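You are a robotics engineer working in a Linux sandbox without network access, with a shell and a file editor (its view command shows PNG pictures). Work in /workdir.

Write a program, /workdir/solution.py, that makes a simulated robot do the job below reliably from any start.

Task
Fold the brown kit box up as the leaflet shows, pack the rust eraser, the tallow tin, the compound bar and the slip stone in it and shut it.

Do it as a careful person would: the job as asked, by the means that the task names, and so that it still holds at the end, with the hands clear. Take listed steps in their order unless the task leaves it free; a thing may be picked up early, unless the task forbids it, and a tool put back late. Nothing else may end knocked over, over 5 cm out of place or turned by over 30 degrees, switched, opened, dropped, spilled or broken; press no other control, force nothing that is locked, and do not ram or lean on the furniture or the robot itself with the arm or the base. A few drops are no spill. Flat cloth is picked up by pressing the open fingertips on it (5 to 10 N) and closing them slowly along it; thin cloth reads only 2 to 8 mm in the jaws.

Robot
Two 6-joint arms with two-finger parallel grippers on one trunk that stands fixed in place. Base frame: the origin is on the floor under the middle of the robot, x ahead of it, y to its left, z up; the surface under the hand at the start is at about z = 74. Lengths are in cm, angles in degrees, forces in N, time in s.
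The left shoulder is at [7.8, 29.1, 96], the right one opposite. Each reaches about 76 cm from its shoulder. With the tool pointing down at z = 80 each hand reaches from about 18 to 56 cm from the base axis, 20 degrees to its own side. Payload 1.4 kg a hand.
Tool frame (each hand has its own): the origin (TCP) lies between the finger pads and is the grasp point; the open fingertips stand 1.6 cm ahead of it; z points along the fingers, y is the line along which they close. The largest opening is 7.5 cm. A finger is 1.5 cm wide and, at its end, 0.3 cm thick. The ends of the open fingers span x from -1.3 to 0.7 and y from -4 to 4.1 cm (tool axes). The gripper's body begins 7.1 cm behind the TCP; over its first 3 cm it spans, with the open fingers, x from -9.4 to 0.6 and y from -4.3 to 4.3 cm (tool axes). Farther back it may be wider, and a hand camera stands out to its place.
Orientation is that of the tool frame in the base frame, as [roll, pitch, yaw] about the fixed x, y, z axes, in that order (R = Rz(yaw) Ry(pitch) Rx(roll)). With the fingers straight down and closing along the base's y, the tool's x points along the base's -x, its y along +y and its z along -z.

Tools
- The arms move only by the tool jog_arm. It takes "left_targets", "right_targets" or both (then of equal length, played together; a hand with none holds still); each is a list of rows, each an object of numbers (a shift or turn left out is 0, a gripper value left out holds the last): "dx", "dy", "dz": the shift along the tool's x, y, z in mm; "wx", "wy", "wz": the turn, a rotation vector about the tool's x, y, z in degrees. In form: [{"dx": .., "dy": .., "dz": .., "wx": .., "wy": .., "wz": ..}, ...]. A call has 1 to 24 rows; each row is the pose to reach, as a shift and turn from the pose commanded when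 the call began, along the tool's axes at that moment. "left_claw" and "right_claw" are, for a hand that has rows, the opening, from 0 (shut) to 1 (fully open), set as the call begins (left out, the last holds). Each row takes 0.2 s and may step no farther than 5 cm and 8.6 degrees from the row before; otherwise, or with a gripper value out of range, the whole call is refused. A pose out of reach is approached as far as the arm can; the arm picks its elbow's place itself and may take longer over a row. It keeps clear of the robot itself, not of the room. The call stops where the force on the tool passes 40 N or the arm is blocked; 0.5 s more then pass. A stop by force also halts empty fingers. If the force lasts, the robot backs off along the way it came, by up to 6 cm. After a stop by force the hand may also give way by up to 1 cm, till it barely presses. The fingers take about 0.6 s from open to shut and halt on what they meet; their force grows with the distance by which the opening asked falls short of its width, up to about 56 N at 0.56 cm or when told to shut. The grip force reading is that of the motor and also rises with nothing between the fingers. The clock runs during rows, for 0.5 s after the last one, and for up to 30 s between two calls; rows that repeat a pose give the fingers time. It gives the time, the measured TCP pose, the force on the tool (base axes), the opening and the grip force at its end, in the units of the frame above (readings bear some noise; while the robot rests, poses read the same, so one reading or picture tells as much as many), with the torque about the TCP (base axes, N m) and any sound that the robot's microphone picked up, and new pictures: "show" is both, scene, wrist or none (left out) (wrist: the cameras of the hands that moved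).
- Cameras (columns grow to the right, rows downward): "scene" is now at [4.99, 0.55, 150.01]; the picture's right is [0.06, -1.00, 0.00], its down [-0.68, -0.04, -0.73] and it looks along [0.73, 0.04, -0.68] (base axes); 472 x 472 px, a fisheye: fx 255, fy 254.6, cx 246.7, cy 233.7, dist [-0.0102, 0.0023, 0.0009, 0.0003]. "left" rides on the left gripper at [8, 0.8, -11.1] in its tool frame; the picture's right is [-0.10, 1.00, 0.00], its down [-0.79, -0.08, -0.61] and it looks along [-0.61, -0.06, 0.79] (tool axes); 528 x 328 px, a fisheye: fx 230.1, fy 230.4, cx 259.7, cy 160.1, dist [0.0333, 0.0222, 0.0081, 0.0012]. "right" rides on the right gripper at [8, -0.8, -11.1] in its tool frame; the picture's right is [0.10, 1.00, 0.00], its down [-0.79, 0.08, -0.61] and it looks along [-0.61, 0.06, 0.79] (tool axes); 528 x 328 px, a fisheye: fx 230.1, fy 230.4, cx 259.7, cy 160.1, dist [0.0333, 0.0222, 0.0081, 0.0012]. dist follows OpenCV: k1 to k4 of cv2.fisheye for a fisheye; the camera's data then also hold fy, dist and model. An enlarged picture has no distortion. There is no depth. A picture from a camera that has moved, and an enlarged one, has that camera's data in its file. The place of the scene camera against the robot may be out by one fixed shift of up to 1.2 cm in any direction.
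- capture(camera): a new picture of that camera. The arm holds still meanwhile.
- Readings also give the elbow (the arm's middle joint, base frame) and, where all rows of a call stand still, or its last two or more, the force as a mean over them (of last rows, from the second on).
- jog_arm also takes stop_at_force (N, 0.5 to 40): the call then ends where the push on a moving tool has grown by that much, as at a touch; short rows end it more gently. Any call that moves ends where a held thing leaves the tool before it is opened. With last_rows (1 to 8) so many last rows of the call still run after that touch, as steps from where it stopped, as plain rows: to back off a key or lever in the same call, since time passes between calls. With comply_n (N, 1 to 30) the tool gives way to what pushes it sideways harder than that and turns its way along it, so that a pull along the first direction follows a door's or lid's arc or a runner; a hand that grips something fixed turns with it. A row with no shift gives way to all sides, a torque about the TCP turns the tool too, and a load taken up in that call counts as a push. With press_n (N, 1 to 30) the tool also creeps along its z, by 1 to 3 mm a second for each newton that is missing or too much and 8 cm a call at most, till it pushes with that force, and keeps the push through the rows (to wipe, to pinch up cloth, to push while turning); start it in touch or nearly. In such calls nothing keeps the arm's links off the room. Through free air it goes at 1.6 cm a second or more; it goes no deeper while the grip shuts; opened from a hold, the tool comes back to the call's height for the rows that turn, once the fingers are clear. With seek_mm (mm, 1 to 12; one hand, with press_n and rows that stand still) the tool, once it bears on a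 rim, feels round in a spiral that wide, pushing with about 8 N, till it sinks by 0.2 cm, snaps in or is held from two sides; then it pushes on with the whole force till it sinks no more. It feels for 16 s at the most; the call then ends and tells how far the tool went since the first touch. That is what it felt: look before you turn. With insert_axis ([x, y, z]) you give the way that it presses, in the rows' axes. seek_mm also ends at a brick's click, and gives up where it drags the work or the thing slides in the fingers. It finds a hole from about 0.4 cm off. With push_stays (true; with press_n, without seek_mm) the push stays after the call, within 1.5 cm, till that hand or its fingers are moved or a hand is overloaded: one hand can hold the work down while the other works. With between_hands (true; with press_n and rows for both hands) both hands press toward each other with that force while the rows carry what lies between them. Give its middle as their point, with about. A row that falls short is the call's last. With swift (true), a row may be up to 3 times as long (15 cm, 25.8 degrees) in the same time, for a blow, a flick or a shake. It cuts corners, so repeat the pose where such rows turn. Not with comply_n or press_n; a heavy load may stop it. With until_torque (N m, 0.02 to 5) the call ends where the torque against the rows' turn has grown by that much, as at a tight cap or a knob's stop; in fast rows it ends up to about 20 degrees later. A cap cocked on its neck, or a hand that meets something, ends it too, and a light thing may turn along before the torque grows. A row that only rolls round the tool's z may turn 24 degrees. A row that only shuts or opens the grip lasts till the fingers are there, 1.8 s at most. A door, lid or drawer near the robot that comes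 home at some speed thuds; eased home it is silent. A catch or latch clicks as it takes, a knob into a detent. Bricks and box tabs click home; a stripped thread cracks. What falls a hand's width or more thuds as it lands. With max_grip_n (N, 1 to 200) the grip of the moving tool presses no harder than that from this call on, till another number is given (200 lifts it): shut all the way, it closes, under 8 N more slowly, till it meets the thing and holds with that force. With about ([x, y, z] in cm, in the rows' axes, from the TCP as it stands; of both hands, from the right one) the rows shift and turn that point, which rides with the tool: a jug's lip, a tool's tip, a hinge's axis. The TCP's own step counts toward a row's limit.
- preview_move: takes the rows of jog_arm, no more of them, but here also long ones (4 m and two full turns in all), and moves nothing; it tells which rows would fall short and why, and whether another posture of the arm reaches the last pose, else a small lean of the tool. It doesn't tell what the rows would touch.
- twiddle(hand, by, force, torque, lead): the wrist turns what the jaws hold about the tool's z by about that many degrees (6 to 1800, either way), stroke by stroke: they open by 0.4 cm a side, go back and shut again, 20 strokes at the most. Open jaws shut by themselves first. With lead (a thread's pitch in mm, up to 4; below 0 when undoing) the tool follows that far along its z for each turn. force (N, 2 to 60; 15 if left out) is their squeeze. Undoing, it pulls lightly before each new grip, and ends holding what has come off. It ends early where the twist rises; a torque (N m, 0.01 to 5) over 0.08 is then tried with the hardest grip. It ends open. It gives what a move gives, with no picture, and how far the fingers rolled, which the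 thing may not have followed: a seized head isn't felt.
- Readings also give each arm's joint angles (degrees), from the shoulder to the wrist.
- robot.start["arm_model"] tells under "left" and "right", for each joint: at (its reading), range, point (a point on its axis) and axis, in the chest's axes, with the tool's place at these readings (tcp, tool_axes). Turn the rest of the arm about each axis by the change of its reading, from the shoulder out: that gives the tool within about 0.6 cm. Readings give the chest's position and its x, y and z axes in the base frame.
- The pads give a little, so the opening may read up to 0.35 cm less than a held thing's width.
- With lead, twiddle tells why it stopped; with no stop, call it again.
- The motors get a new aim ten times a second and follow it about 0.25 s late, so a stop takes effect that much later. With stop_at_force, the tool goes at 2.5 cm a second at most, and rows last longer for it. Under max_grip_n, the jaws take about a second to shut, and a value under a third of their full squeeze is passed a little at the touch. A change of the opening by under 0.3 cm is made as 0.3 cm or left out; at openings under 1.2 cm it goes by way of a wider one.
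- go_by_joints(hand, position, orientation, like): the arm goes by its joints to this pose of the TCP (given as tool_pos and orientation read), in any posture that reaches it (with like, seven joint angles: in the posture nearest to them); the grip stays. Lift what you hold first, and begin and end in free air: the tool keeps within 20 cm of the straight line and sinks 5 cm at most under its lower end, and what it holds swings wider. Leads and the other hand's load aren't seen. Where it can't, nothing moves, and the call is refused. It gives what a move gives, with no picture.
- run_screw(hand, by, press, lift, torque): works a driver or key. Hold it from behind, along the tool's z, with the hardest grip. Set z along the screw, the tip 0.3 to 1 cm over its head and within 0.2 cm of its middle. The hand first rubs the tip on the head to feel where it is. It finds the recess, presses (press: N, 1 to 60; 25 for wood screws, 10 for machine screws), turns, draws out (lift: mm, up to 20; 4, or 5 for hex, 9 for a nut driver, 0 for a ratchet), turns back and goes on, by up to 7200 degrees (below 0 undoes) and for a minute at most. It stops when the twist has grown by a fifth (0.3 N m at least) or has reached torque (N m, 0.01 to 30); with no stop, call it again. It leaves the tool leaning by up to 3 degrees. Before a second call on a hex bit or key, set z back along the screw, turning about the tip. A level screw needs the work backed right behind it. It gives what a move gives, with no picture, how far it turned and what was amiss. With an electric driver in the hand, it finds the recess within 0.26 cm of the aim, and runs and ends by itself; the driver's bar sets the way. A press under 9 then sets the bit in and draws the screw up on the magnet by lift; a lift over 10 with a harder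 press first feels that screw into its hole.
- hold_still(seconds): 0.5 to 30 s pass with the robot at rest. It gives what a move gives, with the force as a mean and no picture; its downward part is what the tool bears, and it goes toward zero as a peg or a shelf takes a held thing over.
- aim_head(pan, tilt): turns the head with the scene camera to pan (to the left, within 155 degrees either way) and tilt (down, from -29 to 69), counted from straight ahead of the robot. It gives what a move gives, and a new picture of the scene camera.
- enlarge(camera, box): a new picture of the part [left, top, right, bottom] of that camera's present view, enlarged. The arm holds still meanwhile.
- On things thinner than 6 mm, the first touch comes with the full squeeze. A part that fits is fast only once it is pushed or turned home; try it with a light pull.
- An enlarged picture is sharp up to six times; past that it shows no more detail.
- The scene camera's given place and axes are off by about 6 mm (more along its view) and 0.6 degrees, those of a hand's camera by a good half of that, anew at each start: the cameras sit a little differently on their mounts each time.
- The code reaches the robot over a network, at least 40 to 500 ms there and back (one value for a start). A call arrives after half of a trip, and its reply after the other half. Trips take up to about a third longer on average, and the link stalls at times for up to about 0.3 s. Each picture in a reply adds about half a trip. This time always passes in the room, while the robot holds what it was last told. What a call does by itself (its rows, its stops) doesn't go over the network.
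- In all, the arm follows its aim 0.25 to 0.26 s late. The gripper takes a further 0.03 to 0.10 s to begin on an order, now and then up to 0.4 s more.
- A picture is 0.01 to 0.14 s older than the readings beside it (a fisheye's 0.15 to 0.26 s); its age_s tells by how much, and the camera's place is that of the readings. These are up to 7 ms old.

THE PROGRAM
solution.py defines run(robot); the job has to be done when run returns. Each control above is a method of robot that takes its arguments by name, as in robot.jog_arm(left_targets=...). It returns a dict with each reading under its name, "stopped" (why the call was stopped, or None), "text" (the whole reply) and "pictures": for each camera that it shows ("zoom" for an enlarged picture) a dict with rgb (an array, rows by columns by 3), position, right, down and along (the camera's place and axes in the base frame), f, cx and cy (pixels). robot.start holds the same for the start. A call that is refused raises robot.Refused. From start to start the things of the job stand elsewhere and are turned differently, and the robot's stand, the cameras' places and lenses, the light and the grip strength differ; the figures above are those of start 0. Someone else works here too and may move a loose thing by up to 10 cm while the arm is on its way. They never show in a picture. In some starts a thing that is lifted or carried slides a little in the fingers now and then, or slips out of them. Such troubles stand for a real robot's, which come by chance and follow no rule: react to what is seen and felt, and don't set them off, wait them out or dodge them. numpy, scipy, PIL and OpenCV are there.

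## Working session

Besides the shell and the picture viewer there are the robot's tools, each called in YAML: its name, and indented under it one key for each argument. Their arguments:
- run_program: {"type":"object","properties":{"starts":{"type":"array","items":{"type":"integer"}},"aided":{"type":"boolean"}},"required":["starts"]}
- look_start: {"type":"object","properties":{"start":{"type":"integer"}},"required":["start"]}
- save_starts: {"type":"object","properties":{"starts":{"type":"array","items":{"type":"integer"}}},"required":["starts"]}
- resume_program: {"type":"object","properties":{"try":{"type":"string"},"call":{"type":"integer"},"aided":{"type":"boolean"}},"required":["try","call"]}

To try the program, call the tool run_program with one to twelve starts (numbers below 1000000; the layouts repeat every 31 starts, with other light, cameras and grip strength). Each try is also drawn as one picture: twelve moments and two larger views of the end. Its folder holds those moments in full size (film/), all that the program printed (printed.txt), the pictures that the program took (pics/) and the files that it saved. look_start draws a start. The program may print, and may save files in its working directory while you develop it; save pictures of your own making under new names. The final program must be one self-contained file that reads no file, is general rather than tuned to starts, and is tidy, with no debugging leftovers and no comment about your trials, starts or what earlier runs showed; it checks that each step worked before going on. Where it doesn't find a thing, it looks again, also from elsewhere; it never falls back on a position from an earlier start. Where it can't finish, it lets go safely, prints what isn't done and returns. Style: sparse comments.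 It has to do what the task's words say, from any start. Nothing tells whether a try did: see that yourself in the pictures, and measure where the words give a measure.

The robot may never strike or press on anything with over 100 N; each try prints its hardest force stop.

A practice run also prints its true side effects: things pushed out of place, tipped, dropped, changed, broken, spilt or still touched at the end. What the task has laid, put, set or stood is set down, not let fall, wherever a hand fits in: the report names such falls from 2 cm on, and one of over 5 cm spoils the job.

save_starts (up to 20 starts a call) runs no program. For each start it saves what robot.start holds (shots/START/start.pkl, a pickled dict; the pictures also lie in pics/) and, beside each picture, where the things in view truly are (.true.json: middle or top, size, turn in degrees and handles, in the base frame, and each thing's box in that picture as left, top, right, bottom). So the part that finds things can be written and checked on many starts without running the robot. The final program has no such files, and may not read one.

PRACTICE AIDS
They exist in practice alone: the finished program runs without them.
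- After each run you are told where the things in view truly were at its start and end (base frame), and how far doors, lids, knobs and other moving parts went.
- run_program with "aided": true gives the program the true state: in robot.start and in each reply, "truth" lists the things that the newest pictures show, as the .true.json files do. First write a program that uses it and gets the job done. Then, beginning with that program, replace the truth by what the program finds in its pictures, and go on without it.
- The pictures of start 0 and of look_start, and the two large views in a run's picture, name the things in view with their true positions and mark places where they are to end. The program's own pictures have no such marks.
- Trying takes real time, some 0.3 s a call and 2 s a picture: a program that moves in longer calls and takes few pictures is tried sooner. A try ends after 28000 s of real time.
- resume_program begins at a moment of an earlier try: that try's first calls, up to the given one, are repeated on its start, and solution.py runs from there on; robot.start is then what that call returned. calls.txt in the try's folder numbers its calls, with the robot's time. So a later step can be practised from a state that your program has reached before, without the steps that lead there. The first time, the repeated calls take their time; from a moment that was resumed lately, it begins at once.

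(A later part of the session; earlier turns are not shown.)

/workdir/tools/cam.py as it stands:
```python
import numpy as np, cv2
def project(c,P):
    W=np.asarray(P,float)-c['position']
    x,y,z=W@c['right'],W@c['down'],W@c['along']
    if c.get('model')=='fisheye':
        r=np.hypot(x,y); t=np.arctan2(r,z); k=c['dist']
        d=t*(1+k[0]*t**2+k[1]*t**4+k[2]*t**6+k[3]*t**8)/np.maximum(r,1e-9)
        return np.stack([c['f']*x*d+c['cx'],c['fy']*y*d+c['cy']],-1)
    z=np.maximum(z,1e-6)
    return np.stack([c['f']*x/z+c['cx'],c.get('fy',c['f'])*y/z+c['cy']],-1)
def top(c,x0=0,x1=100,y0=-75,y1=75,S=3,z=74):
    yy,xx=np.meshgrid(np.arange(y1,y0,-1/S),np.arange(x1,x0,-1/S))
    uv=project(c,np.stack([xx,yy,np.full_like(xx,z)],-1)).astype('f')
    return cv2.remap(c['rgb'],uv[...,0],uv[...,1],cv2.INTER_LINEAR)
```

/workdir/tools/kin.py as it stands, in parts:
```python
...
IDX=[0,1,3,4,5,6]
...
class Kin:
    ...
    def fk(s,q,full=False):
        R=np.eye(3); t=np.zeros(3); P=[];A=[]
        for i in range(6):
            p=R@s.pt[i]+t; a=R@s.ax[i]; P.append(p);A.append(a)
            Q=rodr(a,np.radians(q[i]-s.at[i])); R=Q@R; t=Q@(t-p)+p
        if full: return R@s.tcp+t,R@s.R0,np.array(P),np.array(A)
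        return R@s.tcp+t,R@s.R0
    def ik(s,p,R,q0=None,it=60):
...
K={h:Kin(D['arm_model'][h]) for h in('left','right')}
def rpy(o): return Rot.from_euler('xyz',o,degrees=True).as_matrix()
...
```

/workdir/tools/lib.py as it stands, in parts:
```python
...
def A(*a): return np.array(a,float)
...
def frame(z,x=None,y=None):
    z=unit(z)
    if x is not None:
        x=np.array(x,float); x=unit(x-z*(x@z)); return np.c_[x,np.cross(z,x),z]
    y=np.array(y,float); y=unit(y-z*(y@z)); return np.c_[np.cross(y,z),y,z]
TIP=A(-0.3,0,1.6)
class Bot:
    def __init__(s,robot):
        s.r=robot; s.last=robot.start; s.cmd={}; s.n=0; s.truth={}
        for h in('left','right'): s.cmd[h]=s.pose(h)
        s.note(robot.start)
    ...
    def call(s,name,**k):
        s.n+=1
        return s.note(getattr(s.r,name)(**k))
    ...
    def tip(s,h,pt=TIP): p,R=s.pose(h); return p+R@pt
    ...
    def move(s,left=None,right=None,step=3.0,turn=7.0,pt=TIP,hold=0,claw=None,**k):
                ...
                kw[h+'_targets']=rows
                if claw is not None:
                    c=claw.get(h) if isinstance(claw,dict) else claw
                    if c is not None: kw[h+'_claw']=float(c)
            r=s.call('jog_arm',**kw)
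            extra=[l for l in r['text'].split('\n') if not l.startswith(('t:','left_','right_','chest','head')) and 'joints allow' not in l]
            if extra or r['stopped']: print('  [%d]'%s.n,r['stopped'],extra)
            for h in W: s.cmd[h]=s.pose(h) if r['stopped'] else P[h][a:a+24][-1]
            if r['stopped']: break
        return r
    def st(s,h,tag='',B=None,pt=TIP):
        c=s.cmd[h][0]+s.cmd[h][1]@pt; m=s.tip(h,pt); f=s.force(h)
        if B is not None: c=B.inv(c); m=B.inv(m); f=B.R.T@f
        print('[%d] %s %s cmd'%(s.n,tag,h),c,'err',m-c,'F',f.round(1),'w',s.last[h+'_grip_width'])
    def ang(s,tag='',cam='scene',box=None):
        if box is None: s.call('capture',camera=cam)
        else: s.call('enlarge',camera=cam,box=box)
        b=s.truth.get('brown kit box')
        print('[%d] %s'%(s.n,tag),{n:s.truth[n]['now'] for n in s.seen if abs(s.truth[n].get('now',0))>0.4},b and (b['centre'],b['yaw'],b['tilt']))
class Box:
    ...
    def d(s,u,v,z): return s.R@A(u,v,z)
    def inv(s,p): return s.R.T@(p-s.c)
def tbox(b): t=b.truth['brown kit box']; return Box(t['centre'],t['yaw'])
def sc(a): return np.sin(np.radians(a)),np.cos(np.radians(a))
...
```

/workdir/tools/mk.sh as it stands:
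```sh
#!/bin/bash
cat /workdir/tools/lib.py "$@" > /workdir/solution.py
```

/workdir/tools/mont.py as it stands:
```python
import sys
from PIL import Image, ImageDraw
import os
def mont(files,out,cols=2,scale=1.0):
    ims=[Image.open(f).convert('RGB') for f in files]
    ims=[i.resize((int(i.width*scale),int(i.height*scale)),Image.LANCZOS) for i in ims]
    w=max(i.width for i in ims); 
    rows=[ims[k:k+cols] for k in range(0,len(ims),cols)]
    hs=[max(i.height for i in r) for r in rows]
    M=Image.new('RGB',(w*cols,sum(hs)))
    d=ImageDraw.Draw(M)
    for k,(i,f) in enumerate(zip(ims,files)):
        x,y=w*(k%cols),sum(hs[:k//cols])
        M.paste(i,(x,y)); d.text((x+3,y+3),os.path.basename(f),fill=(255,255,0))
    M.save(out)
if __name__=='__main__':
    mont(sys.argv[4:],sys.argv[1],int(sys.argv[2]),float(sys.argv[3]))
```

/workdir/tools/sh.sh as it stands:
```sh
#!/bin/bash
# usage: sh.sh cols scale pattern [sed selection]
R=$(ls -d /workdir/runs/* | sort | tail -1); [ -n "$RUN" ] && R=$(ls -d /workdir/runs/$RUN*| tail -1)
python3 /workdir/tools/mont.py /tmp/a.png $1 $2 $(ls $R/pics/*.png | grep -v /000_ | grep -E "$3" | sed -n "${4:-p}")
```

View /tmp/a.png

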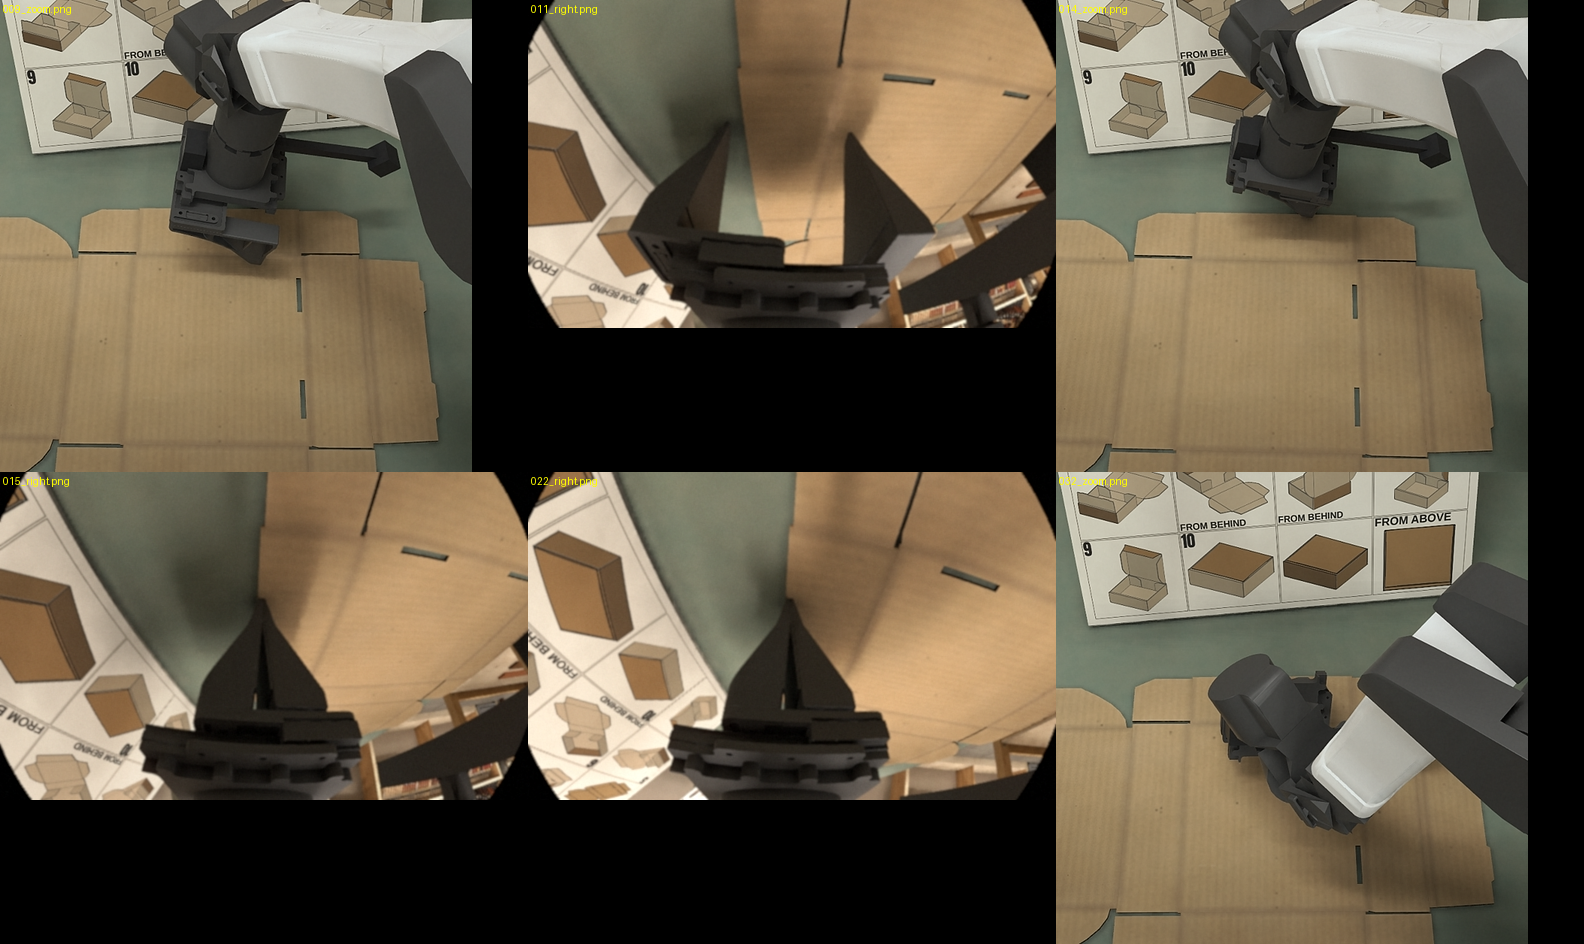

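```bash
cd /workdir; cat > ex/e3.py <<'E'
def run(robot):
    b=Bot(robot); B=tbox(b)
    b.call('aim_head',pan=0,tilt=62); Z=[180,160,320,300]
    RL=frame(B.d(0.4,-0.7,-1),x=B.d(-1,0.5,0))
    RR=frame(B.d(-0.2,0.1,-1),x=B.d(0,-1,0))
    sg=np.sign(RR[:,1]@B.d(1,0,0)); pt=TIP+A(0,3.75*sg,0)
    b.move(left=[(B(-3,7,8),RL)],claw=0)
    b.move(left=[(B(-3,7,1.5),RL),(B(-3,7,-2.5),RL)],step=1)
    b.move(right=[(B(16.3,-5,8),RR)],claw=1,pt=pt)
    b.move(right=[(B(16.3,-5,2),RR),(B(16.3,-5,-0.5),RR)],pt=pt,step=1); b.st('right','',B,pt)
    z=B.inv(b.tip('right',pt))[2]
    b.move(right=[(B(16.3,-5,z-0.3),RR)],pt=pt,step=1); b.st('right','',B,pt)
    b.ang('down',cam='right')
    for u in (15.3,14.5,13.7):
        b.move(right=[(B(u,-5,z-0.3),RR)],pt=pt,step=0.4); b.st('right','',B,pt)
    b.ang('in',cam='right')
    for u,h in ((13.7,0.5),(13.7,1.0),(13.5,1.6),(13,2.2),(12,2.6),(11,3),(9.8,3)):
        b.move(right=[(B(u,-5,z+h),RR)],pt=pt,step=0.3); b.st('right','',B,pt); b.ang(cam='right')
    b.ang(box=Z)
    b.move(right=[(B(16,-5,z+3),RR)],pt=pt,step=1);b.ang('rel',cam='right')
E
tools/mk.sh ex/e3.py
```

```text
(no output)
```

run_program:
  starts: [23]
  aided: true

```text
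start 23: the program ran to its end; ended at 36 s after 28 calls; force stops 0; side effects: none; picture: runs/009_start23/film.png
truly, at the start (base frame, cm): brown kit box middle [31.2, 0.9, 74.1], turned 0.0 degrees; rust eraser middle [47.7, 39.1, 75.0], turned 89.0 degrees; brown kit box inside top [31.2, 1.1, 74.3], turned 0.0 degrees; tallow tin middle [30.3, -30.5, 75.0], turned 103.0 degrees; compound bar middle [40.0, 46.4, 75.0], turned -150.0 degrees; slip stone middle [49.5, -24.9, 74.9], turned 87.0 degrees; brown kit box front wall middle [31.1, -10.5, 74.1], turned to -0.0 degrees (shut 90.0, open 0.0); brown kit box wall top middle [31.1, -13.6, 74.1], turned to -0.0 degrees (shut 90.0, open 0.0); brown kit box lid middle [31.3, 23.2, 74.1], turned to 0.0 degrees (shut 90.0, open 0.0); brown kit box inner wall middle [31.0, -16.7, 74.1], turned to -0.0 degrees (shut 90.0, open 0.0); brown kit box back wall middle [31.3, 12.3, 74.1], turned to -0.0 degrees (shut 90.0, open 0.0); brown kit box right lid wing middle [42.7, 23.5, 74.1], turned to 0.0 degrees (shut 90.0, open 0.0); brown kit box right front ear middle [43.5, -10.4, 74.1], turned to -0.0 degrees (shut 90.0, open 0.0); brown kit box lid flap middle [31.4, 33.7, 74.1], turned to 0.0 degrees (shut 90.0, open 0.0); brown kit box left front ear middle [18.7, -10.3, 74.1], turned to -0.0 degrees (shut 90.0, open 0.0); brown kit box left lid wing middle [20.0, 23.7, 74.1], turned to 0.0 degrees (shut 90.0, open 0.0)
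truly, at the end (base frame, cm): brown kit box middle [30.3, 0.9, 74.2], turned -2.0 degrees; rust eraser middle [47.7, 39.1, 75.0], turned 89.0 degrees; brown kit box inside top [30.3, 1.1, 74.3], turned -2.0 degrees; tallow tin middle [30.3, -30.5, 75.0], turned 103.0 degrees; compound bar middle [40.0, 46.4, 75.0], turned -150.0 degrees; slip stone middle [49.5, -24.9, 74.9], turned 87.0 degrees; brown kit box right front ear middle [42.2, -10.8, 74.2], turned to 0.0 degrees (shut 90.0, open 0.0); brown kit box right side middle [42.7, 0.4, 74.2], turned to -0.0 degrees (shut 90.0, open 0.0); brown kit box back wall middle [30.7, 12.3, 74.2], turned to -0.0 degrees (shut 90.0, open 0.0); brown kit box left back ear middle [18.3, 12.6, 74.1], turned to 0.0 degrees (shut 90.0, open 0.0); brown kit box left side middle [17.8, 1.4, 74.1], turned to -0.0 degrees (shut 90.0, open 0.0); brown kit box front wall middle [29.8, -10.5, 74.2], turned to 0.0 degrees (shut 90.0, open 0.0); brown kit box lid middle [31.1, 23.2, 74.2], turned to 0.0 degrees (shut 90.0, open 0.0); brown kit box wall top middle [29.7, -13.6, 74.2], turned to -0.0 degrees (shut 90.0, open 0.0); brown kit box right back ear middle [43.1, 11.7, 74.2], turned to 0.0 degrees (shut 90.0, open 0.0); brown kit box left lid wing middle [19.8, 24.0, 74.1], turned to 0.0 degrees (shut 90.0, open 0.0)
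truly, parts that move: brown kit box front wall turns from 90 (shut) to 0 (open) degrees: -0 at the start, -0 to -0 on the way, 0 at the end; brown kit box wall top turns from 90 (shut) to 0 (open) degrees: -0 at the start, -0 to -0 on the way, -0 at the end; brown kit box lid turns from 90 (shut) to 0 (open) degrees: 0 at the start, 0 to 0 on the way, 0 at the end; brown kit box inner wall turns from 90 (shut) to 0 (open) degrees: -0 at the start, -0 to -0 on the way, -0 at the end; brown kit box back wall turns from 90 (shut) to 0 (open) degrees: -0 at the start, -0 to -0 on the way, -0 at the end; brown kit box right lid wing turns from 90 (shut) to 0 (open) degrees: 0 at the start, 0 to 0 on the way, 0 at the end; brown kit box right front ear turns from 90 (shut) to 0 (open) degrees: -0 at the start, -0 to -0 on the way, 0 at the end; brown kit box lid flap turns from 90 (shut) to 0 (open) degrees: 0 at the start, 0 to 0 on the way, 0 at the end
  [3] None ["left hand out of reach, approached as far as the arm can: row 2 (row 2: the arm would meet the robot's body; short by 0.8 cm and 0.0 degrees)"]
[5]  right cmd [16.3 -5.  -0.5] err [0.09 0.14 0.92] F [-2.  -0.9  2.3] w 7.5
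[6]  right cmd [16.3  -5.    0.12] err [0.04 0.11 0.4 ] F [-2.3 -1.4  0.3] w 7.5
[7] down {} ([31.2, 0.9, 74.1], 0.0, 0)
[8]  right cmd [15.3  -5.    0.12] err [0.91 0.3  0.44] F [2.7 1.8 2.3] w 7.5
[9]  right cmd [14.5  -5.    0.12] err [1.39 0.33 0.49] F [3.5 0.8 0.6] w 7.5
[10]  right cmd [13.7  -5.    0.12] err [1.49 0.29 0.52] F [3.6 1.4 1.3] w 7.5
[11] in {} ([31.2, 0.9, 74.1], 0.0, 0)
[12]  right cmd [13.7  -5.    0.92] err [ 0.38 -0.3  -0.23] F [-0.1 -0.5 -0.5] w 7.5
[13]  {} ([30.3, 0.9, 74.2], -2.0, 0)
[14]  right cmd [13.7  -5.    1.42] err [-0.01 -0.37 -0.54] F [-0.6 -0.1  0.2] w 7.5
[15]  {} ([30.3, 0.9, 74.2], -2.0, 0)
[16]  right cmd [13.5  -5.    2.02] err [ 0.25 -0.23 -0.33] F [ 4.8  2.6 -0.8] w 7.5
[17]  {} ([30.3, 0.9, 74.2], -2.0, 0)
[18]  right cmd [13.   -5.    2.62] err [ 0.12 -0.4  -0.31] F [ 2.2  0.6 -0.1] w 7.5
[19]  {} ([30.3, 0.9, 74.2], -2.0, 0)
[20]  right cmd [12.   -5.    3.02] err [ 0.08 -0.27 -0.23] F [ 2.4 -0.2 -1. ] w 7.5
[21]  {} ([30.3, 0.9, 74.2], -2.0, 0)
[22]  right cmd [11.   -5.    3.42] err [ 0.08 -0.26 -0.25] F [ 0.5  1.3 -0.8] w 7.5
[23]  {} ([30.3, 0.9, 74.2], -2.0, 0)
[24]  right cmd [ 9.8  -5.    3.42] err [ 0.12 -0.17 -0.24] F [0.4 0.8 0. ] w 7.5
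[25]  {} ([30.3, 0.9, 74.2], -2.0, 0)
[26]  {} ([30.3, 0.9, 74.2], -2.0, 0)
[28] rel {} ([30.3, 0.9, 74.2], -2.0, 0)
```

```bash
cd /workdir; tools/sh.sh 3 1 . '1,5p;11p'; grep -o '"name": "brown kit box right side"[^}]*' -r shots/23 | head -1
```

```text
(no output)
```

View /tmp/a.png

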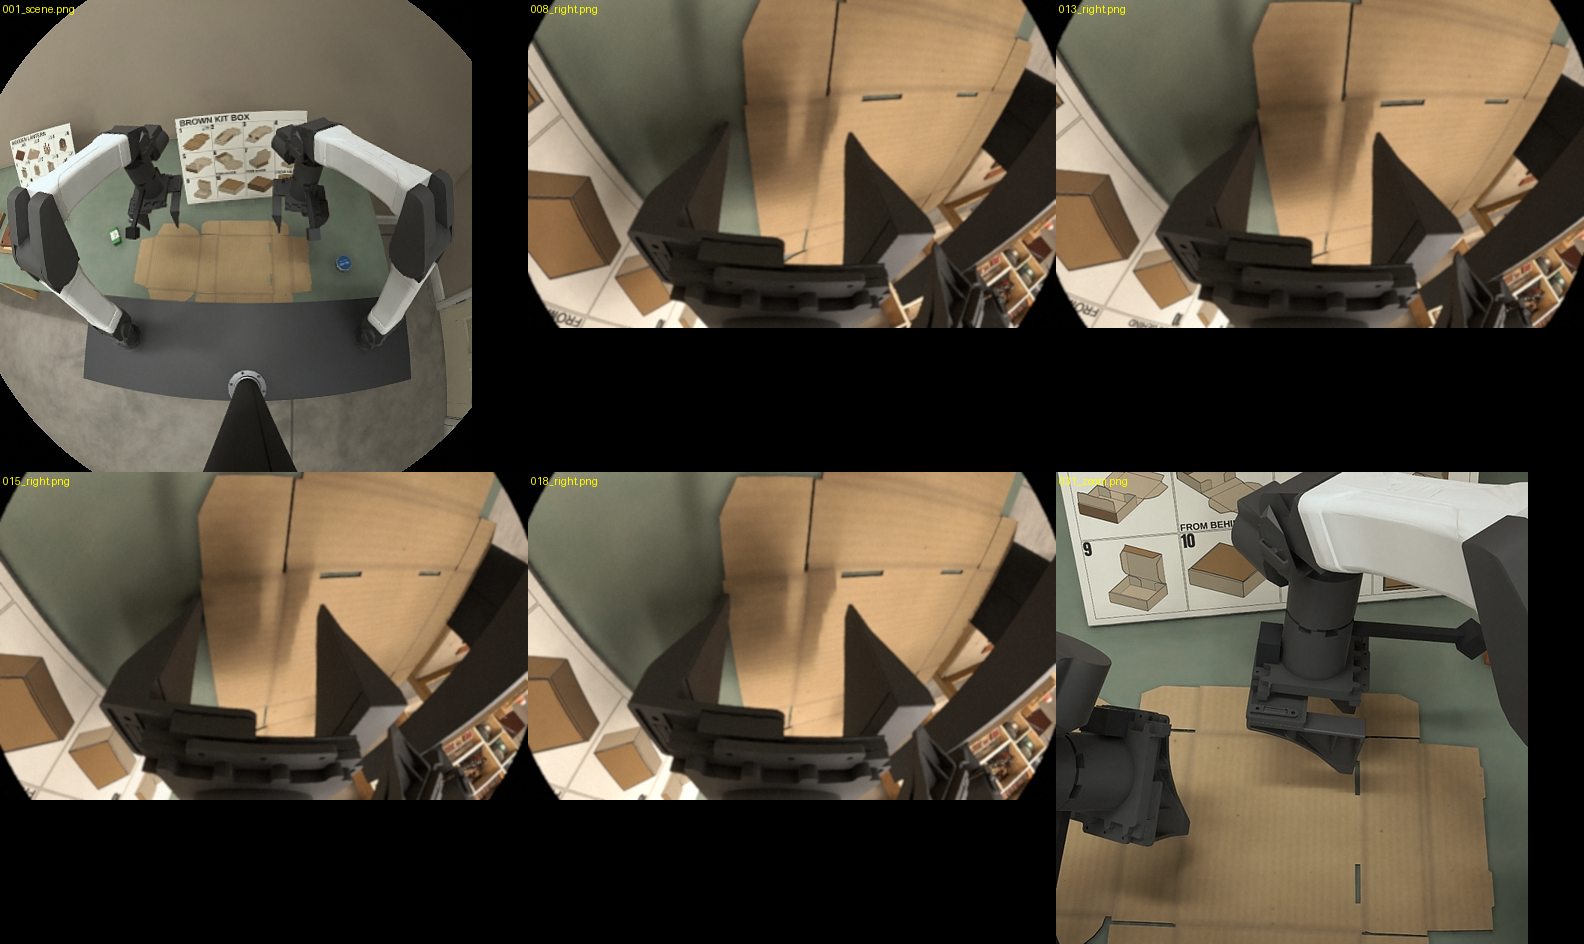

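```bash
cd /workdir; sed -i 's/RL=frame(B.d(0.4,-0.7,-1),x=B.d(-1,0.5,0))/RL=frame(B.d(0.3,-0.8,-1),x=B.d(-0.2,1,0))/; s/B(-3,7,/B(0,4,/g' ex/e3.py; sed -i "s/    b.move(right=\[(B(16.3,-5,8)/    b.st('left','',B)\n&/" ex/e3.py; tools/mk.sh ex/e3.py
cat > /tmp/t.py <<'E'
import sys; sys.path.insert(0,'tools')
from cam import *
import json
c=json.load(open('runs/009_start23/pics/001_scene.json')); c={k:np.array(v) if isinstance(v,list) else v for k,v in c.items()}
def ray(c,u,v):
    x=(u-c['cx'])/c['f']; y=(v-c['cy'])/c['fy']; d=np.hypot(x,y); t=d
    for i in range(5): k=c['dist']; t=d/(1+k[0]*t**2+k[1]*t**4+k[2]*t**6+k[3]*t**8)
    return np.sin(t)/d*(x*c['right']+y*c['down'])+np.cos(t)*c['along']
for uv in ((246,303),(90,300),(405,297),(83,378),(411,378),(125,338),(372,340),(246,382)):
    r=ray(c,*uv); print(uv,[(c['position']+r*(z-c['position'][2])/r[2]).round(1) for z in (85,89)])
E
python3 /tmp/t.py
```

```text
(246, 303) [array([16.3,  0.2, 85. ]), array([15.4,  0.2, 89. ])]
(90, 300) [array([14.4, 44.1, 85. ]), array([13.7, 41.3, 89. ])]
(405, 297) [array([ 15.3, -44.8,  85. ]), array([ 14.5, -42. ,  89. ])]
(83, 378) [array([-8. , 43.6, 85. ]), array([-7.3, 40.8, 89. ])]
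(411, 378) [array([ -8. , -43.8,  85. ]), array([ -7.3, -41. ,  89. ])]
(125, 338) [array([ 5.3, 31.2, 85. ]), array([ 5.2, 29.1, 89. ])]
(372, 340) [array([  4.7, -32.2,  85. ]), array([  4.6, -30.1,  89. ])]
(246, 382) [array([-3.4,  0.2, 85. ]), array([-3. ,  0.2, 89. ])]
```

run_program:
  starts: [23]
  aided: true

```text
start 23: the program ran to its end; ended at 39 s after 28 calls; force stops 0; side effects: care box is still touched; picture: runs/010_start23/film.png
truly, at the start (base frame, cm): brown kit box middle [31.2, 0.9, 74.1], turned 0.0 degrees; rust eraser middle [47.7, 39.1, 75.0], turned 89.0 degrees; brown kit box inside top [31.2, 1.1, 74.3], turned 0.0 degrees; tallow tin middle [30.3, -30.5, 75.0], turned 103.0 degrees; compound bar middle [40.0, 46.4, 75.0], turned -150.0 degrees; slip stone middle [49.5, -24.9, 74.9], turned 87.0 degrees; brown kit box front wall middle [31.1, -10.5, 74.1], turned to -0.0 degrees (shut 90.0, open 0.0); brown kit box wall top middle [31.1, -13.6, 74.1], turned to -0.0 degrees (shut 90.0, open 0.0); brown kit box lid middle [31.3, 23.2, 74.1], turned to 0.0 degrees (shut 90.0, open 0.0); brown kit box inner wall middle [31.0, -16.7, 74.1], turned to -0.0 degrees (shut 90.0, open 0.0); brown kit box back wall middle [31.3, 12.3, 74.1], turned to -0.0 degrees (shut 90.0, open 0.0); brown kit box right lid wing middle [42.7, 23.5, 74.1], turned to 0.0 degrees (shut 90.0, open 0.0); brown kit box right front ear middle [43.5, -10.4, 74.1], turned to -0.0 degrees (shut 90.0, open 0.0); brown kit box lid flap middle [31.4, 33.7, 74.1], turned to 0.0 degrees (shut 90.0, open 0.0); brown kit box left front ear middle [18.7, -10.3, 74.1], turned to -0.0 degrees (shut 90.0, open 0.0); brown kit box left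 lid wing middle [20.0, 23.7, 74.1], turned to 0.0 degrees (shut 90.0, open 0.0)
truly, at the end (base frame, cm): brown kit box middle [31.7, -0.2, 74.1], turned -2.0 degrees; rust eraser middle [47.7, 39.1, 75.0], turned 89.0 degrees; brown kit box inside top [31.7, -0.1, 74.3], turned -2.0 degrees; tallow tin middle [30.3, -30.5, 75.0], turned 103.0 degrees; compound bar middle [40.0, 46.4, 75.0], turned -150.0 degrees; slip stone middle [49.5, -24.9, 74.9], turned 87.0 degrees; brown kit box back wall middle [32.1, 11.2, 74.1], turned to 0.0 degrees (shut 90.0, open 0.0); brown kit box right side middle [44.1, -0.6, 74.1], turned to 0.0 degrees (shut 90.0, open 0.0); brown kit box right front ear middle [43.8, -11.8, 74.2], turned to 0.1 degrees (shut 90.0, open 0.0); brown kit box right back ear middle [44.5, 10.7, 74.2], turned to 0.2 degrees (shut 90.0, open 0.0); brown kit box left side middle [19.3, 0.1, 74.2], turned to 0.2 degrees (shut 90.0, open 0.0); brown kit box front wall middle [31.4, -11.6, 74.2], turned to 0.0 degrees (shut 90.0, open 0.0); brown kit box left back ear middle [19.7, 11.4, 74.2], turned to 0.1 degrees (shut 90.0, open 0.0); brown kit box wall top middle [31.3, -14.7, 74.2], turned to -0.0 degrees (shut 90.0, open 0.0); brown kit box lid middle [32.4, 22.1, 74.1], turned to -0.0 degrees (shut 90.0, open 0.0); brown kit box inner wall middle [31.2, -17.8, 74.2], turned to -0.0 degrees (shut 90.0, open 0.0)
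truly, parts that move: brown kit box front wall turns from 90 (shut) to 0 (open) degrees: -0 at the start, -0 to 0.2 on the way, 0 at the end; brown kit box wall top turns from 90 (shut) to 0 (open) degrees: -0 at the start, -0 to -0 on the way, -0 at the end; brown kit box lid turns from 90 (shut) to 0 (open) degrees: 0 at the start, -0.1 to 0 on the way, -0 at the end; brown kit box inner wall turns from 90 (shut) to 0 (open) degrees: -0 at the start, -0 to -0 on the way, -0 at the end; brown kit box back wall turns from 90 (shut) to 0 (open) degrees: -0 at the start, -0 to 0.1 on the way, 0 at the end; brown kit box right lid wing turns from 90 (shut) to 0 (open) degrees: 0 at the start, 0 to 0 on the way, 0 at the end; brown kit box right front ear turns from 90 (shut) to 0 (open) degrees: -0 at the start, -0 to 0.1 on the way, 0.1 at the end; brown kit box lid flap turns from 90 (shut) to 0 (open) degrees: 0 at the start, 0 to 0 on the way, 0 at the end
[3]  left cmd [ 0.   4.  -2.5] err [ 2.55 -2.41  3.11] F [-0.5  0.5  7.7] w 0.0
[5]  right cmd [16.3 -5.  -0.5] err [0.16 0.21 0.94] F [-2.5 -0.4  2.6] w 7.5
[6]  right cmd [16.3  -5.    0.14] err [0.14 0.18 0.38] F [-1.2 -0.8 -0.2] w 7.5
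[7] down {} ([32.2, -0.3, 74.1], 0.0, 0)
[8]  right cmd [15.3  -5.    0.14] err [1.03 0.38 0.45] F [5.  3.5 1. ] w 7.5
[9]  right cmd [14.5  -5.    0.14] err [1.63 0.43 0.49] F [3.8 0.9 0.5] w 7.5
[10]  right cmd [13.7  -5.    0.14] err [2.36 0.48 0.54] F [4.4 0.8 0.9] w 7.5
[11] in {} ([32.2, -0.3, 74.1], 0.0, 0)
[12]  right cmd [13.7  -5.    0.94] err [ 1.87  0.16 -0.15] F [ 1.9 -0.6  0. ] w 7.5
[13]  {} ([31.8, -0.2, 74.1], -2.0, 0)
[14]  right cmd [13.7  -5.    1.44] err [ 0.39 -0.31 -0.41] F [ 2.5  0.3 -0.5] w 7.5
[15]  {} ([31.7, -0.2, 74.1], -2.0, 0)
[16]  right cmd [13.5  -5.    2.04] err [ 0.31 -0.26 -0.27] F [1.2 0.6 0.2] w 7.5
[17]  {} ([31.7, -0.2, 74.1], -2.0, 0)
[18]  right cmd [13.   -5.    2.64] err [ 0.2  -0.29 -0.3 ] F [ 1.8 -0.1 -0.7] w 7.5
[19]  {} ([31.7, -0.2, 74.1], -2.0, 0)
[20]  right cmd [12.   -5.    3.04] err [ 0.09 -0.31 -0.27] F [ 2.3  2.  -1.8] w 7.5
[21]  {} ([31.7, -0.2, 74.1], -2.0, 0)
[22]  right cmd [11.   -5.    3.44] err [ 0.07 -0.31 -0.2 ] F [2.1 0.6 0.5] w 7.5
[23]  {} ([31.7, -0.2, 74.1], -2.0, 0)
[24]  right cmd [ 9.8  -5.    3.44] err [ 0.07 -0.16 -0.16] F [ 1.3  1.8 -1.1] w 7.5
[25]  {} ([31.7, -0.2, 74.1], -2.0, 0)
[26]  {} ([31.7, -0.2, 74.1], -2.0, 0)
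[28] rel {} ([31.7, -0.2, 74.1], -2.0, 0)
```

```bash
cd /workdir; python3 - <<'E'
s=open('tools/lib.py').read()
s=s.replace("s.n=0; s.truth={}","s.n=0; s.truth={}; s.log=[]")
s=s.replace("            if r['stopped']: break\n","            s.log.append((s.n,dict(s.cmd),{a:v for a,v in r.items() if a!='pictures'})); pickle.dump(s.log,open('log.pkl','wb'))\n            if r['stopped']: break\n")
open('tools/lib.py','w').write(s)
E
cat > ex/e4.py <<'E'
def run(robot):
    b=Bot(robot); B=tbox(b)
    b.call('aim_head',pan=0,tilt=62); Z=[170,170,320,320]
    RL=frame(B.d(0.1,-0.1,-1),x=B.d(-0.7,0.7,0)); RR=frame(B.d(0.1,0.1,-1),x=B.d(-0.7,-0.7,0))
    def both(du,z,**k):
        b.move(left=[(B(-5+du,18,z),RL)],right=[(B(-5+du,-8,z),RR)],claw=0,**k); b.st('left','',B); b.st('right','',B)
    both(0,6)
    for z in (2,1,0,-1): both(0,z,step=1)
    b.ang(box=Z)
    for du in (-1,-2,-4,-7,-9): both(du,-1,step=1)
    b.ang(box=Z)
    both(-8,1,step=1); both(-8,8)
    b.ang(box=Z); B=tbox(b)
    RL=frame(B.d(0.15,-0.25,-1),x=B.d(-0.3,0.7,0))
    RR=frame(B.d(0.6,0.2,-1),x=B.d(0,-1,0))
    b.move(left=[(B(1,6,6),RL)],right=[(B(-17.5,-5,6),RR)])
    for z in (2,1,0,-1,-2): b.move(left=[(B(1,6,z),RL)],step=1); b.st('left','',B)
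    b.move(right=[(B(-17.5,-5,-1),RR),(B(-14,-5,-1),RR)],step=1); b.st('right','',B)
    b.ang(cam='right')
    def at(a,r=4): s,c=sc(a); return B(-9.64-r*c,-5,0.7+r*s)
    cur=-10
    for top in (30,60,90,110):
        b.move(right=[(at(a),RR) for a in range(cur,top+1,10)],step=1); b.st('right',top,B); b.ang(top,cam='right')
        b.move(right=[(at(a),RR) for a in range(top,-11,-10)],step=1); b.ang('rel',cam='right')
    b.call('hold_still',seconds=20); b.ang('later',cam='right'); b.ang(box=Z)
E
tools/mk.sh ex/e4.py
```

```text
(no output)
```

run_program:
  starts: [0]
  aided: true

```text
start 0: the program ran to its end; ended at 85 s after 43 calls; force stops 0; side effects: care box is still touched; picture: runs/011_start0/film.png
truly, at the start (base frame, cm): brown kit box middle [46.4, 2.5, 74.1], turned -3.0 degrees; rust eraser middle [40.8, 32.9, 75.3], turned -51.0 degrees; brown kit box inside top [46.5, 2.7, 74.3], turned -3.0 degrees; tallow tin middle [44.9, -46.7, 75.0], turned -155.0 degrees; compound bar middle [56.7, 34.5, 75.3], turned 19.0 degrees; slip stone middle [48.6, -35.4, 74.9], turned -125.0 degrees; brown kit box left front ear middle [33.4, -8.0, 74.1], turned to 0.0 degrees (shut 90.0, open 0.0); brown kit box left back ear middle [34.7, 14.4, 74.1], turned to 0.0 degrees (shut 90.0, open 0.0); brown kit box inner wall middle [45.5, -15.0, 74.1], turned to 0.0 degrees (shut 90.0, open 0.0); brown kit box wall top middle [45.6, -12.0, 74.1], turned to 0.0 degrees (shut 90.0, open 0.0); brown kit box front wall middle [45.8, -8.9, 74.1], turned to -0.0 degrees (shut 90.0, open 0.0); brown kit box left side middle [34.0, 3.2, 74.1], turned to 0.0 degrees (shut 90.0, open 0.0); brown kit box left lid wing middle [36.4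, 25.8, 74.1], turned to 0.0 degrees (shut 90.0, open 0.0); brown kit box back wall middle [47.1, 13.9, 74.1], turned to 0.0 degrees (shut 90.0, open 0.0); brown kit box lid middle [47.7, 24.8, 74.1], turned to -0.0 degrees (shut 90.0, open 0.0); brown kit box right front ear middle [58.2, -9.4, 74.1], turned to -0.0 degrees (shut 90.0, open 0.0)
truly, at the end (base frame, cm): brown kit box middle [41.3, 2.9, 74.1], turned -6.0 degrees; rust eraser middle [37.3, 33.4, 75.3], turned -54.0 degrees; brown kit box inside top [41.3, 3.0, 74.3], turned -6.0 degrees; tallow tin middle [44.9, -46.7, 75.0], turned -155.0 degrees; compound bar middle [55.2, 34.2, 75.2], turned 16.0 degrees; slip stone middle [48.6, -35.4, 74.9], turned -125.0 degrees; brown kit box back wall middle [42.5, 14.2, 74.1], turned to 0.0 degrees (shut 90.0, open 0.0); brown kit box left front ear middle [27.8, -7.0, 74.2], turned to 0.0 degrees (shut 90.0, open 0.0); brown kit box left side middle [29.0, 4.2, 74.2], turned to 0.1 degrees (shut 90.0, open 0.0); brown kit box right back ear middle [54.8, 12.8, 74.2], turned to 0.1 degrees (shut 90.0, open 0.0); brown kit box left back ear middle [30.2, 15.4, 74.2], turned to 0.1 degrees (shut 90.0, open 0.0); brown kit box right side middle [53.7, 1.6, 74.2], turned to 0.0 degrees (shut 90.0, open 0.0); brown kit box lid middle [43.6, 25.1, 74.1], turned to -0.0 degrees (shut 90.0, open 0.0); brown kit box front wall middle [40.1, -8.5, 74.2], turned to 0.0 degrees (shut 90.0, open 0.0); brown kit box right lid wing middle [55.0, 24.2, 74.2], turned to 0.1 degrees (shut 90.0, open 0.0); brown kit box wall top middle [39.8, -11.6, 74.2], turned to 0.1 degrees (shut 90.0, open 0.0)
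truly, parts that move: brown kit box left front ear turns from 90 (shut) to 0 (open) degrees: 0 at the start, 0 to 0 on the way, 0 at the end; brown kit box left back ear turns from 90 (shut) to 0 (open) degrees: 0 at the start, 0 to 0.1 on the way, 0.1 at the end; brown kit box inner wall turns from 90 (shut) to 0 (open) degrees: 0 at the start, 0 to 0 on the way, 0 at the end; brown kit box wall top turns from 90 (shut) to 0 (open) degrees: 0 at the start, 0 to 0.1 on the way, 0.1 at the end; brown kit box front wall turns from 90 (shut) to 0 (open) degrees: -0 at the start, -0 to -0 on the way, 0 at the end; brown kit box left side turns from 90 (shut) to 0 (open) degrees: 0 at the start, 0 to 0.1 on the way, 0.1 at the end; brown kit box left lid wing turns from 90 (shut) to 0 (open) degrees: 0 at the start, 0 to 0.1 on the way, 0.1 at the end; brown kit box back wall turns from 90 (shut) to 0 (open) degrees: 0 at the start, 0 to 0 on the way, 0 at the end
0
[9]  right cmd [-7. -8. -1.] err [2.08 0.22 1.69] F [ 4.1 -0.3  7.9] w 0.0
[10]  left cmd [-9. 18. -1.] err [ 3.54 -0.27  1.47] F [3.  0.2 6.4] w 0.0
[10]  right cmd [-9. -8. -1.] err [3.23 0.44 1.82] F [ 4.3 -0.2  3.9] w 0.0
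[11]  left cmd [-12.  18.  -1.] err [ 4.59 -0.29  1.53] F [3.6 0.7 4.8] w 0.0
[11]  right cmd [-12.  -8.  -1.] err [3.49 0.82 1.85] F [3.  0.3 6. ] w 0.0
[12]  left cmd [-14.  18.  -1.] err [ 4.57 -0.3   1.56] F [3.7 0.2 5. ] w 0.0
[12]  right cmd [-14.  -8.  -1.] err [3.38 1.08 1.85] F [ 3.3 -0.   5.6] w 0.0
[13]  {} ([42.0, 2.8, 74.2], -6.0, 0)
[14]  left cmd [-13.  18.   1.] err [-0.33  0.37 -0.25] F [-1.3 -0.2 -2.2] w 0.0
[14]  right cmd [-13.  -8.   1.] err [ 0.03 -0.22  0.12] F [-1.8 -0.7  0.6] w 0.0
[15]  left cmd [-13.  18.   8.] err [-0.31  0.37 -0.12] F [ 0.1  0.5 -0.7] w 0.0
[15]  right cmd [-13.  -8.   8.] err [ 0.13 -0.24 -0.35] F [-0.3 -0.3 -0.3] w 0.0
[16]  {} ([41.3, 2.9, 74.2], -6.0, 0)
  [17] None ["right hand out of reach, approached as far as the arm can: row 8 (row 8: the arm would meet the robot's body; short by 0.6 cm and 3.0 degrees)"]
[18]  left cmd [1. 6. 2.] err [0.15 0.17 0.36] F [-0.8  0.4 -0.3] w 0.0
[19]  left cmd [1. 6. 1.] err [0.15 0.18 0.27] F [0.2 0.1 0.2] w 0.0
[20]  left cmd [1. 6. 0.] err [0.19 0.2  0.72] F [-0.8  0.5  2.3] w 0.0
[21]  left cmd [ 1.  6. -1.] err [0.23 0.24 1.66] F [-1.4 -0.   7.7] w 0.0
[22]  left cmd [ 1.  6. -2.] err [0.19 0.23 2.56] F [-4.8  1.8 13.1] w 0.0
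  [23] None ["right hand out of reach, approached as far as the arm can: row 1 (row 1: the arm would meet the robot's body; short by 1.0 cm and 0.0 degrees)"]
[23]  right cmd [-14.  -5.  -1.] err [-2.93 -0.32  7.06] F [-0.4  1.1 -0.3] w 0.0
[24]  {} ([41.3, 2.9, 74.1], -6.0, 0)
[25] 30 right cmd [-13.1  -5.    2.7] err [-3.05 -0.53  6.68] F [-0.1 -0.6 -0.9] w 0.0
[26] 30 {} ([41.3, 2.9, 74.1], -6.0, 0)
[28] rel {} ([41.3, 2.9, 74.1], -6.0, 0)
[29] 60 right cmd [-11.64  -5.     4.16] err [-2.74 -0.59  6.77] F [-0.8  2.4 -1. ] w 0.0
[30] 60 {} ([41.3, 2.9, 74.1], -6.0, 0)
[32] rel {} ([41.3, 2.9, 74.1], -6.0, 0)
[33] 90 right cmd [-9.64 -5.    4.7 ] err [-2.89 -0.5   6.83] F [-0.9 -2.2 -0.5] w 0.0
[34] 90 {} ([41.3, 2.9, 74.1], -6.0, 0)
[36] rel {} ([41.3, 2.9, 74.1], -6.0, 0)
[37] 110 right cmd [-8.27 -5.    4.46] err [-2.97 -0.75  6.91] F [-1.3 -3.  -0.2] w 0.0
[38] 110 {} ([41.3, 2.9, 74.1], -6.0, 0)
[40] rel {} ([41.3, 2.9, 74.1], -6.0, 0)
[42] later {} ([41.3, 2.9, 74.1], -6.0, 0)
[43]  {} ([41.3, 2.9, 74.1], -6.0, 0)
```

```bash
cd /workdir; cat > /tmp/t.py <<'E'
import sys; sys.path.insert(0,'tools')
from kin import *
np.set_printoptions(precision=2,suppress=True,linewidth=200)
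L=pickle.load(open('runs/011_start0/log.pkl','rb'))
for n,cmd,r in L:
  for h in('left','right'):
    if h=='right' and n>=17: continue
    if h=='left' and n>23: continue
    q=np.array(r[h+'_joint angles'])[IDX]; k=K[h]
    p,R,P,Ax=k.fk(q,True)
    qc,e=k.ik(*cmd[h],q); qm,e=k.ik(np.array(r[h+'_tool_pos']),rpy(r[h+'_orientation']),q)
    F=np.array(r[h+'_wrist_force']); M=np.array(r[h+'_moment'])
    tau=np.cross(Ax,(p-P)/100)@F+Ax@M
    if h=='left': print(n,h,'dq',qm-qc,'tau',tau,'fkerr',(p-r[h+'_tool_pos']).round(2), M)
E
python3 /tmp/t.py
```

```text
2 left dq [ 0.1   0.38 -0.81  0.67  0.08  0.28] tau [ 0.14  0.09  0.2   0.14 -0.06  0.05] fkerr [-0.03  0.04 -0.01] [0.02 0.01 0.02]
3 left dq [ 0.07 -0.12 -0.7   0.65  0.17  0.28] tau [-0.03  0.13  0.21  0.12  0.03 -0.  ] fkerr [-0.01 -0.01  0.01] [ 0.02  0.01 -0.01]
4 left dq [ 0.15 -0.31 -0.43  0.57  0.17  0.26] tau [-0.17 -0.2  -0.4  -0.22  0.13 -0.05] fkerr [ 0.01  0.04 -0.03] [0.05 0.01 0.  ]
5 left dq [ 0.02 -0.29 -0.45  0.63  0.08  0.23] tau [ 0.19 -0.21  0.23  0.31 -0.04  0.07] fkerr [-0.   -0.02  0.02] [0.05 0.02 0.03]
6 left dq [ 0.13 -1.7  -0.63  2.17  0.17  0.24] tau [ 0.53 -2.15 -0.93  0.25 -0.15  0.1 ] fkerr [ 0.02 -0.05 -0.01] [0.04 0.04 0.03]
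8 left dq [-0.04 -1.48 -1.3   0.97  0.15  0.01] tau [ 0.08 -3.19 -2.39 -0.51  0.07 -0.08] fkerr [0.02 0.02 0.  ] [ 0.02  0.05 -0.03]
9 left dq [-0.04 -1.45 -1.56 -0.7   0.55 -0.21] tau [-0.34 -2.46 -1.88 -0.41  0.26 -0.08] fkerr [-0.05 -0.01 -0.01] [0.05 0.06 0.01]
10 left dq [-0.29 -1.33 -1.9  -3.31  1.13 -0.76] tau [-0.26 -2.73 -2.44 -0.78  0.25 -0.13] fkerr [ 0.03 -0.02  0.03] [ 0.04  0.04 -0.01]
11 left dq [-0.51 -1.27 -2.2  -4.98  1.7  -1.18] tau [-0.48 -2.23 -2.37 -0.94  0.37 -0.18] fkerr [0.05 0.04 0.  ] [ 0.04 -0.03 -0.01]
12 left dq [-0.52 -1.54 -2.08 -4.85  1.93 -1.21] tau [-0.35 -2.25 -2.49 -1.01  0.33 -0.14] fkerr [0.03 0.03 0.01] [ 0.06 -0.04  0.02]
14 left dq [-0.06  0.41  0.26  0.19  0.63 -0.61] tau [ 0.13  0.79  0.82  0.23 -0.08  0.04] fkerr [0.06 0.02 0.05] [ 0.02 -0.05  0.  ]
15 left dq [-0.13 -0.15  0.56  0.11  0.6  -0.26] tau [-0.13  0.15  0.12 -0.04  0.1  -0.04] fkerr [ 0.02 -0.02  0.01] [ 0.01 -0.05 -0.02]
17 left dq [-0.36 -0.43  0.38 -0.08  0.13  0.11] tau [-0.31  0.33  0.39  0.17  0.13  0.03] fkerr [-0.04  0.07 -0.03] [ 0.01 -0.02  0.04]
18 left dq [-0.22 -0.45 -0.15  0.41  0.18  0.06] tau [-0.02  0.3   0.44  0.25  0.    0.03] fkerr [-0.   -0.03  0.02] [0.   0.01 0.  ]
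19 left dq [-0.26 -0.31 -0.15  0.36  0.1   0.01] tau [-0.12 -0.09 -0.08 -0.02  0.05  0.03] fkerr [0.03 0.03 0.04] [0.02 0.01 0.04]
20 left dq [-0.27 -0.91 -0.32  1.05  0.17  0.01] tau [-0.1  -0.75 -0.17  0.16  0.08  0.03] fkerr [0.01 0.01 0.03] [ 0.03 -0.02  0.02]
21 left dq [-0.35 -2.19 -0.61  2.62  0.18  0.04] tau [ 0.25 -2.75 -1.15  0.2  -0.05  0.05] fkerr [-0.01  0.04 -0.01] [0.07 0.06 0.  ]
22 left dq [-0.31 -3.53 -0.68  4.03  0.19  0.07] tau [ 0.09 -4.06 -0.75  1.08  0.02  0.16] fkerr [0.01 0.01 0.03] [0.1  0.13 0.  ]
23 left dq [-0.26 -3.55 -0.67  4.03  0.2   0.12] tau [ 0.3  -4.58 -1.47  0.69 -0.03  0.06] fkerr [-0.01 -0.03  0.02] [ 0.1   0.1  -0.06]
```

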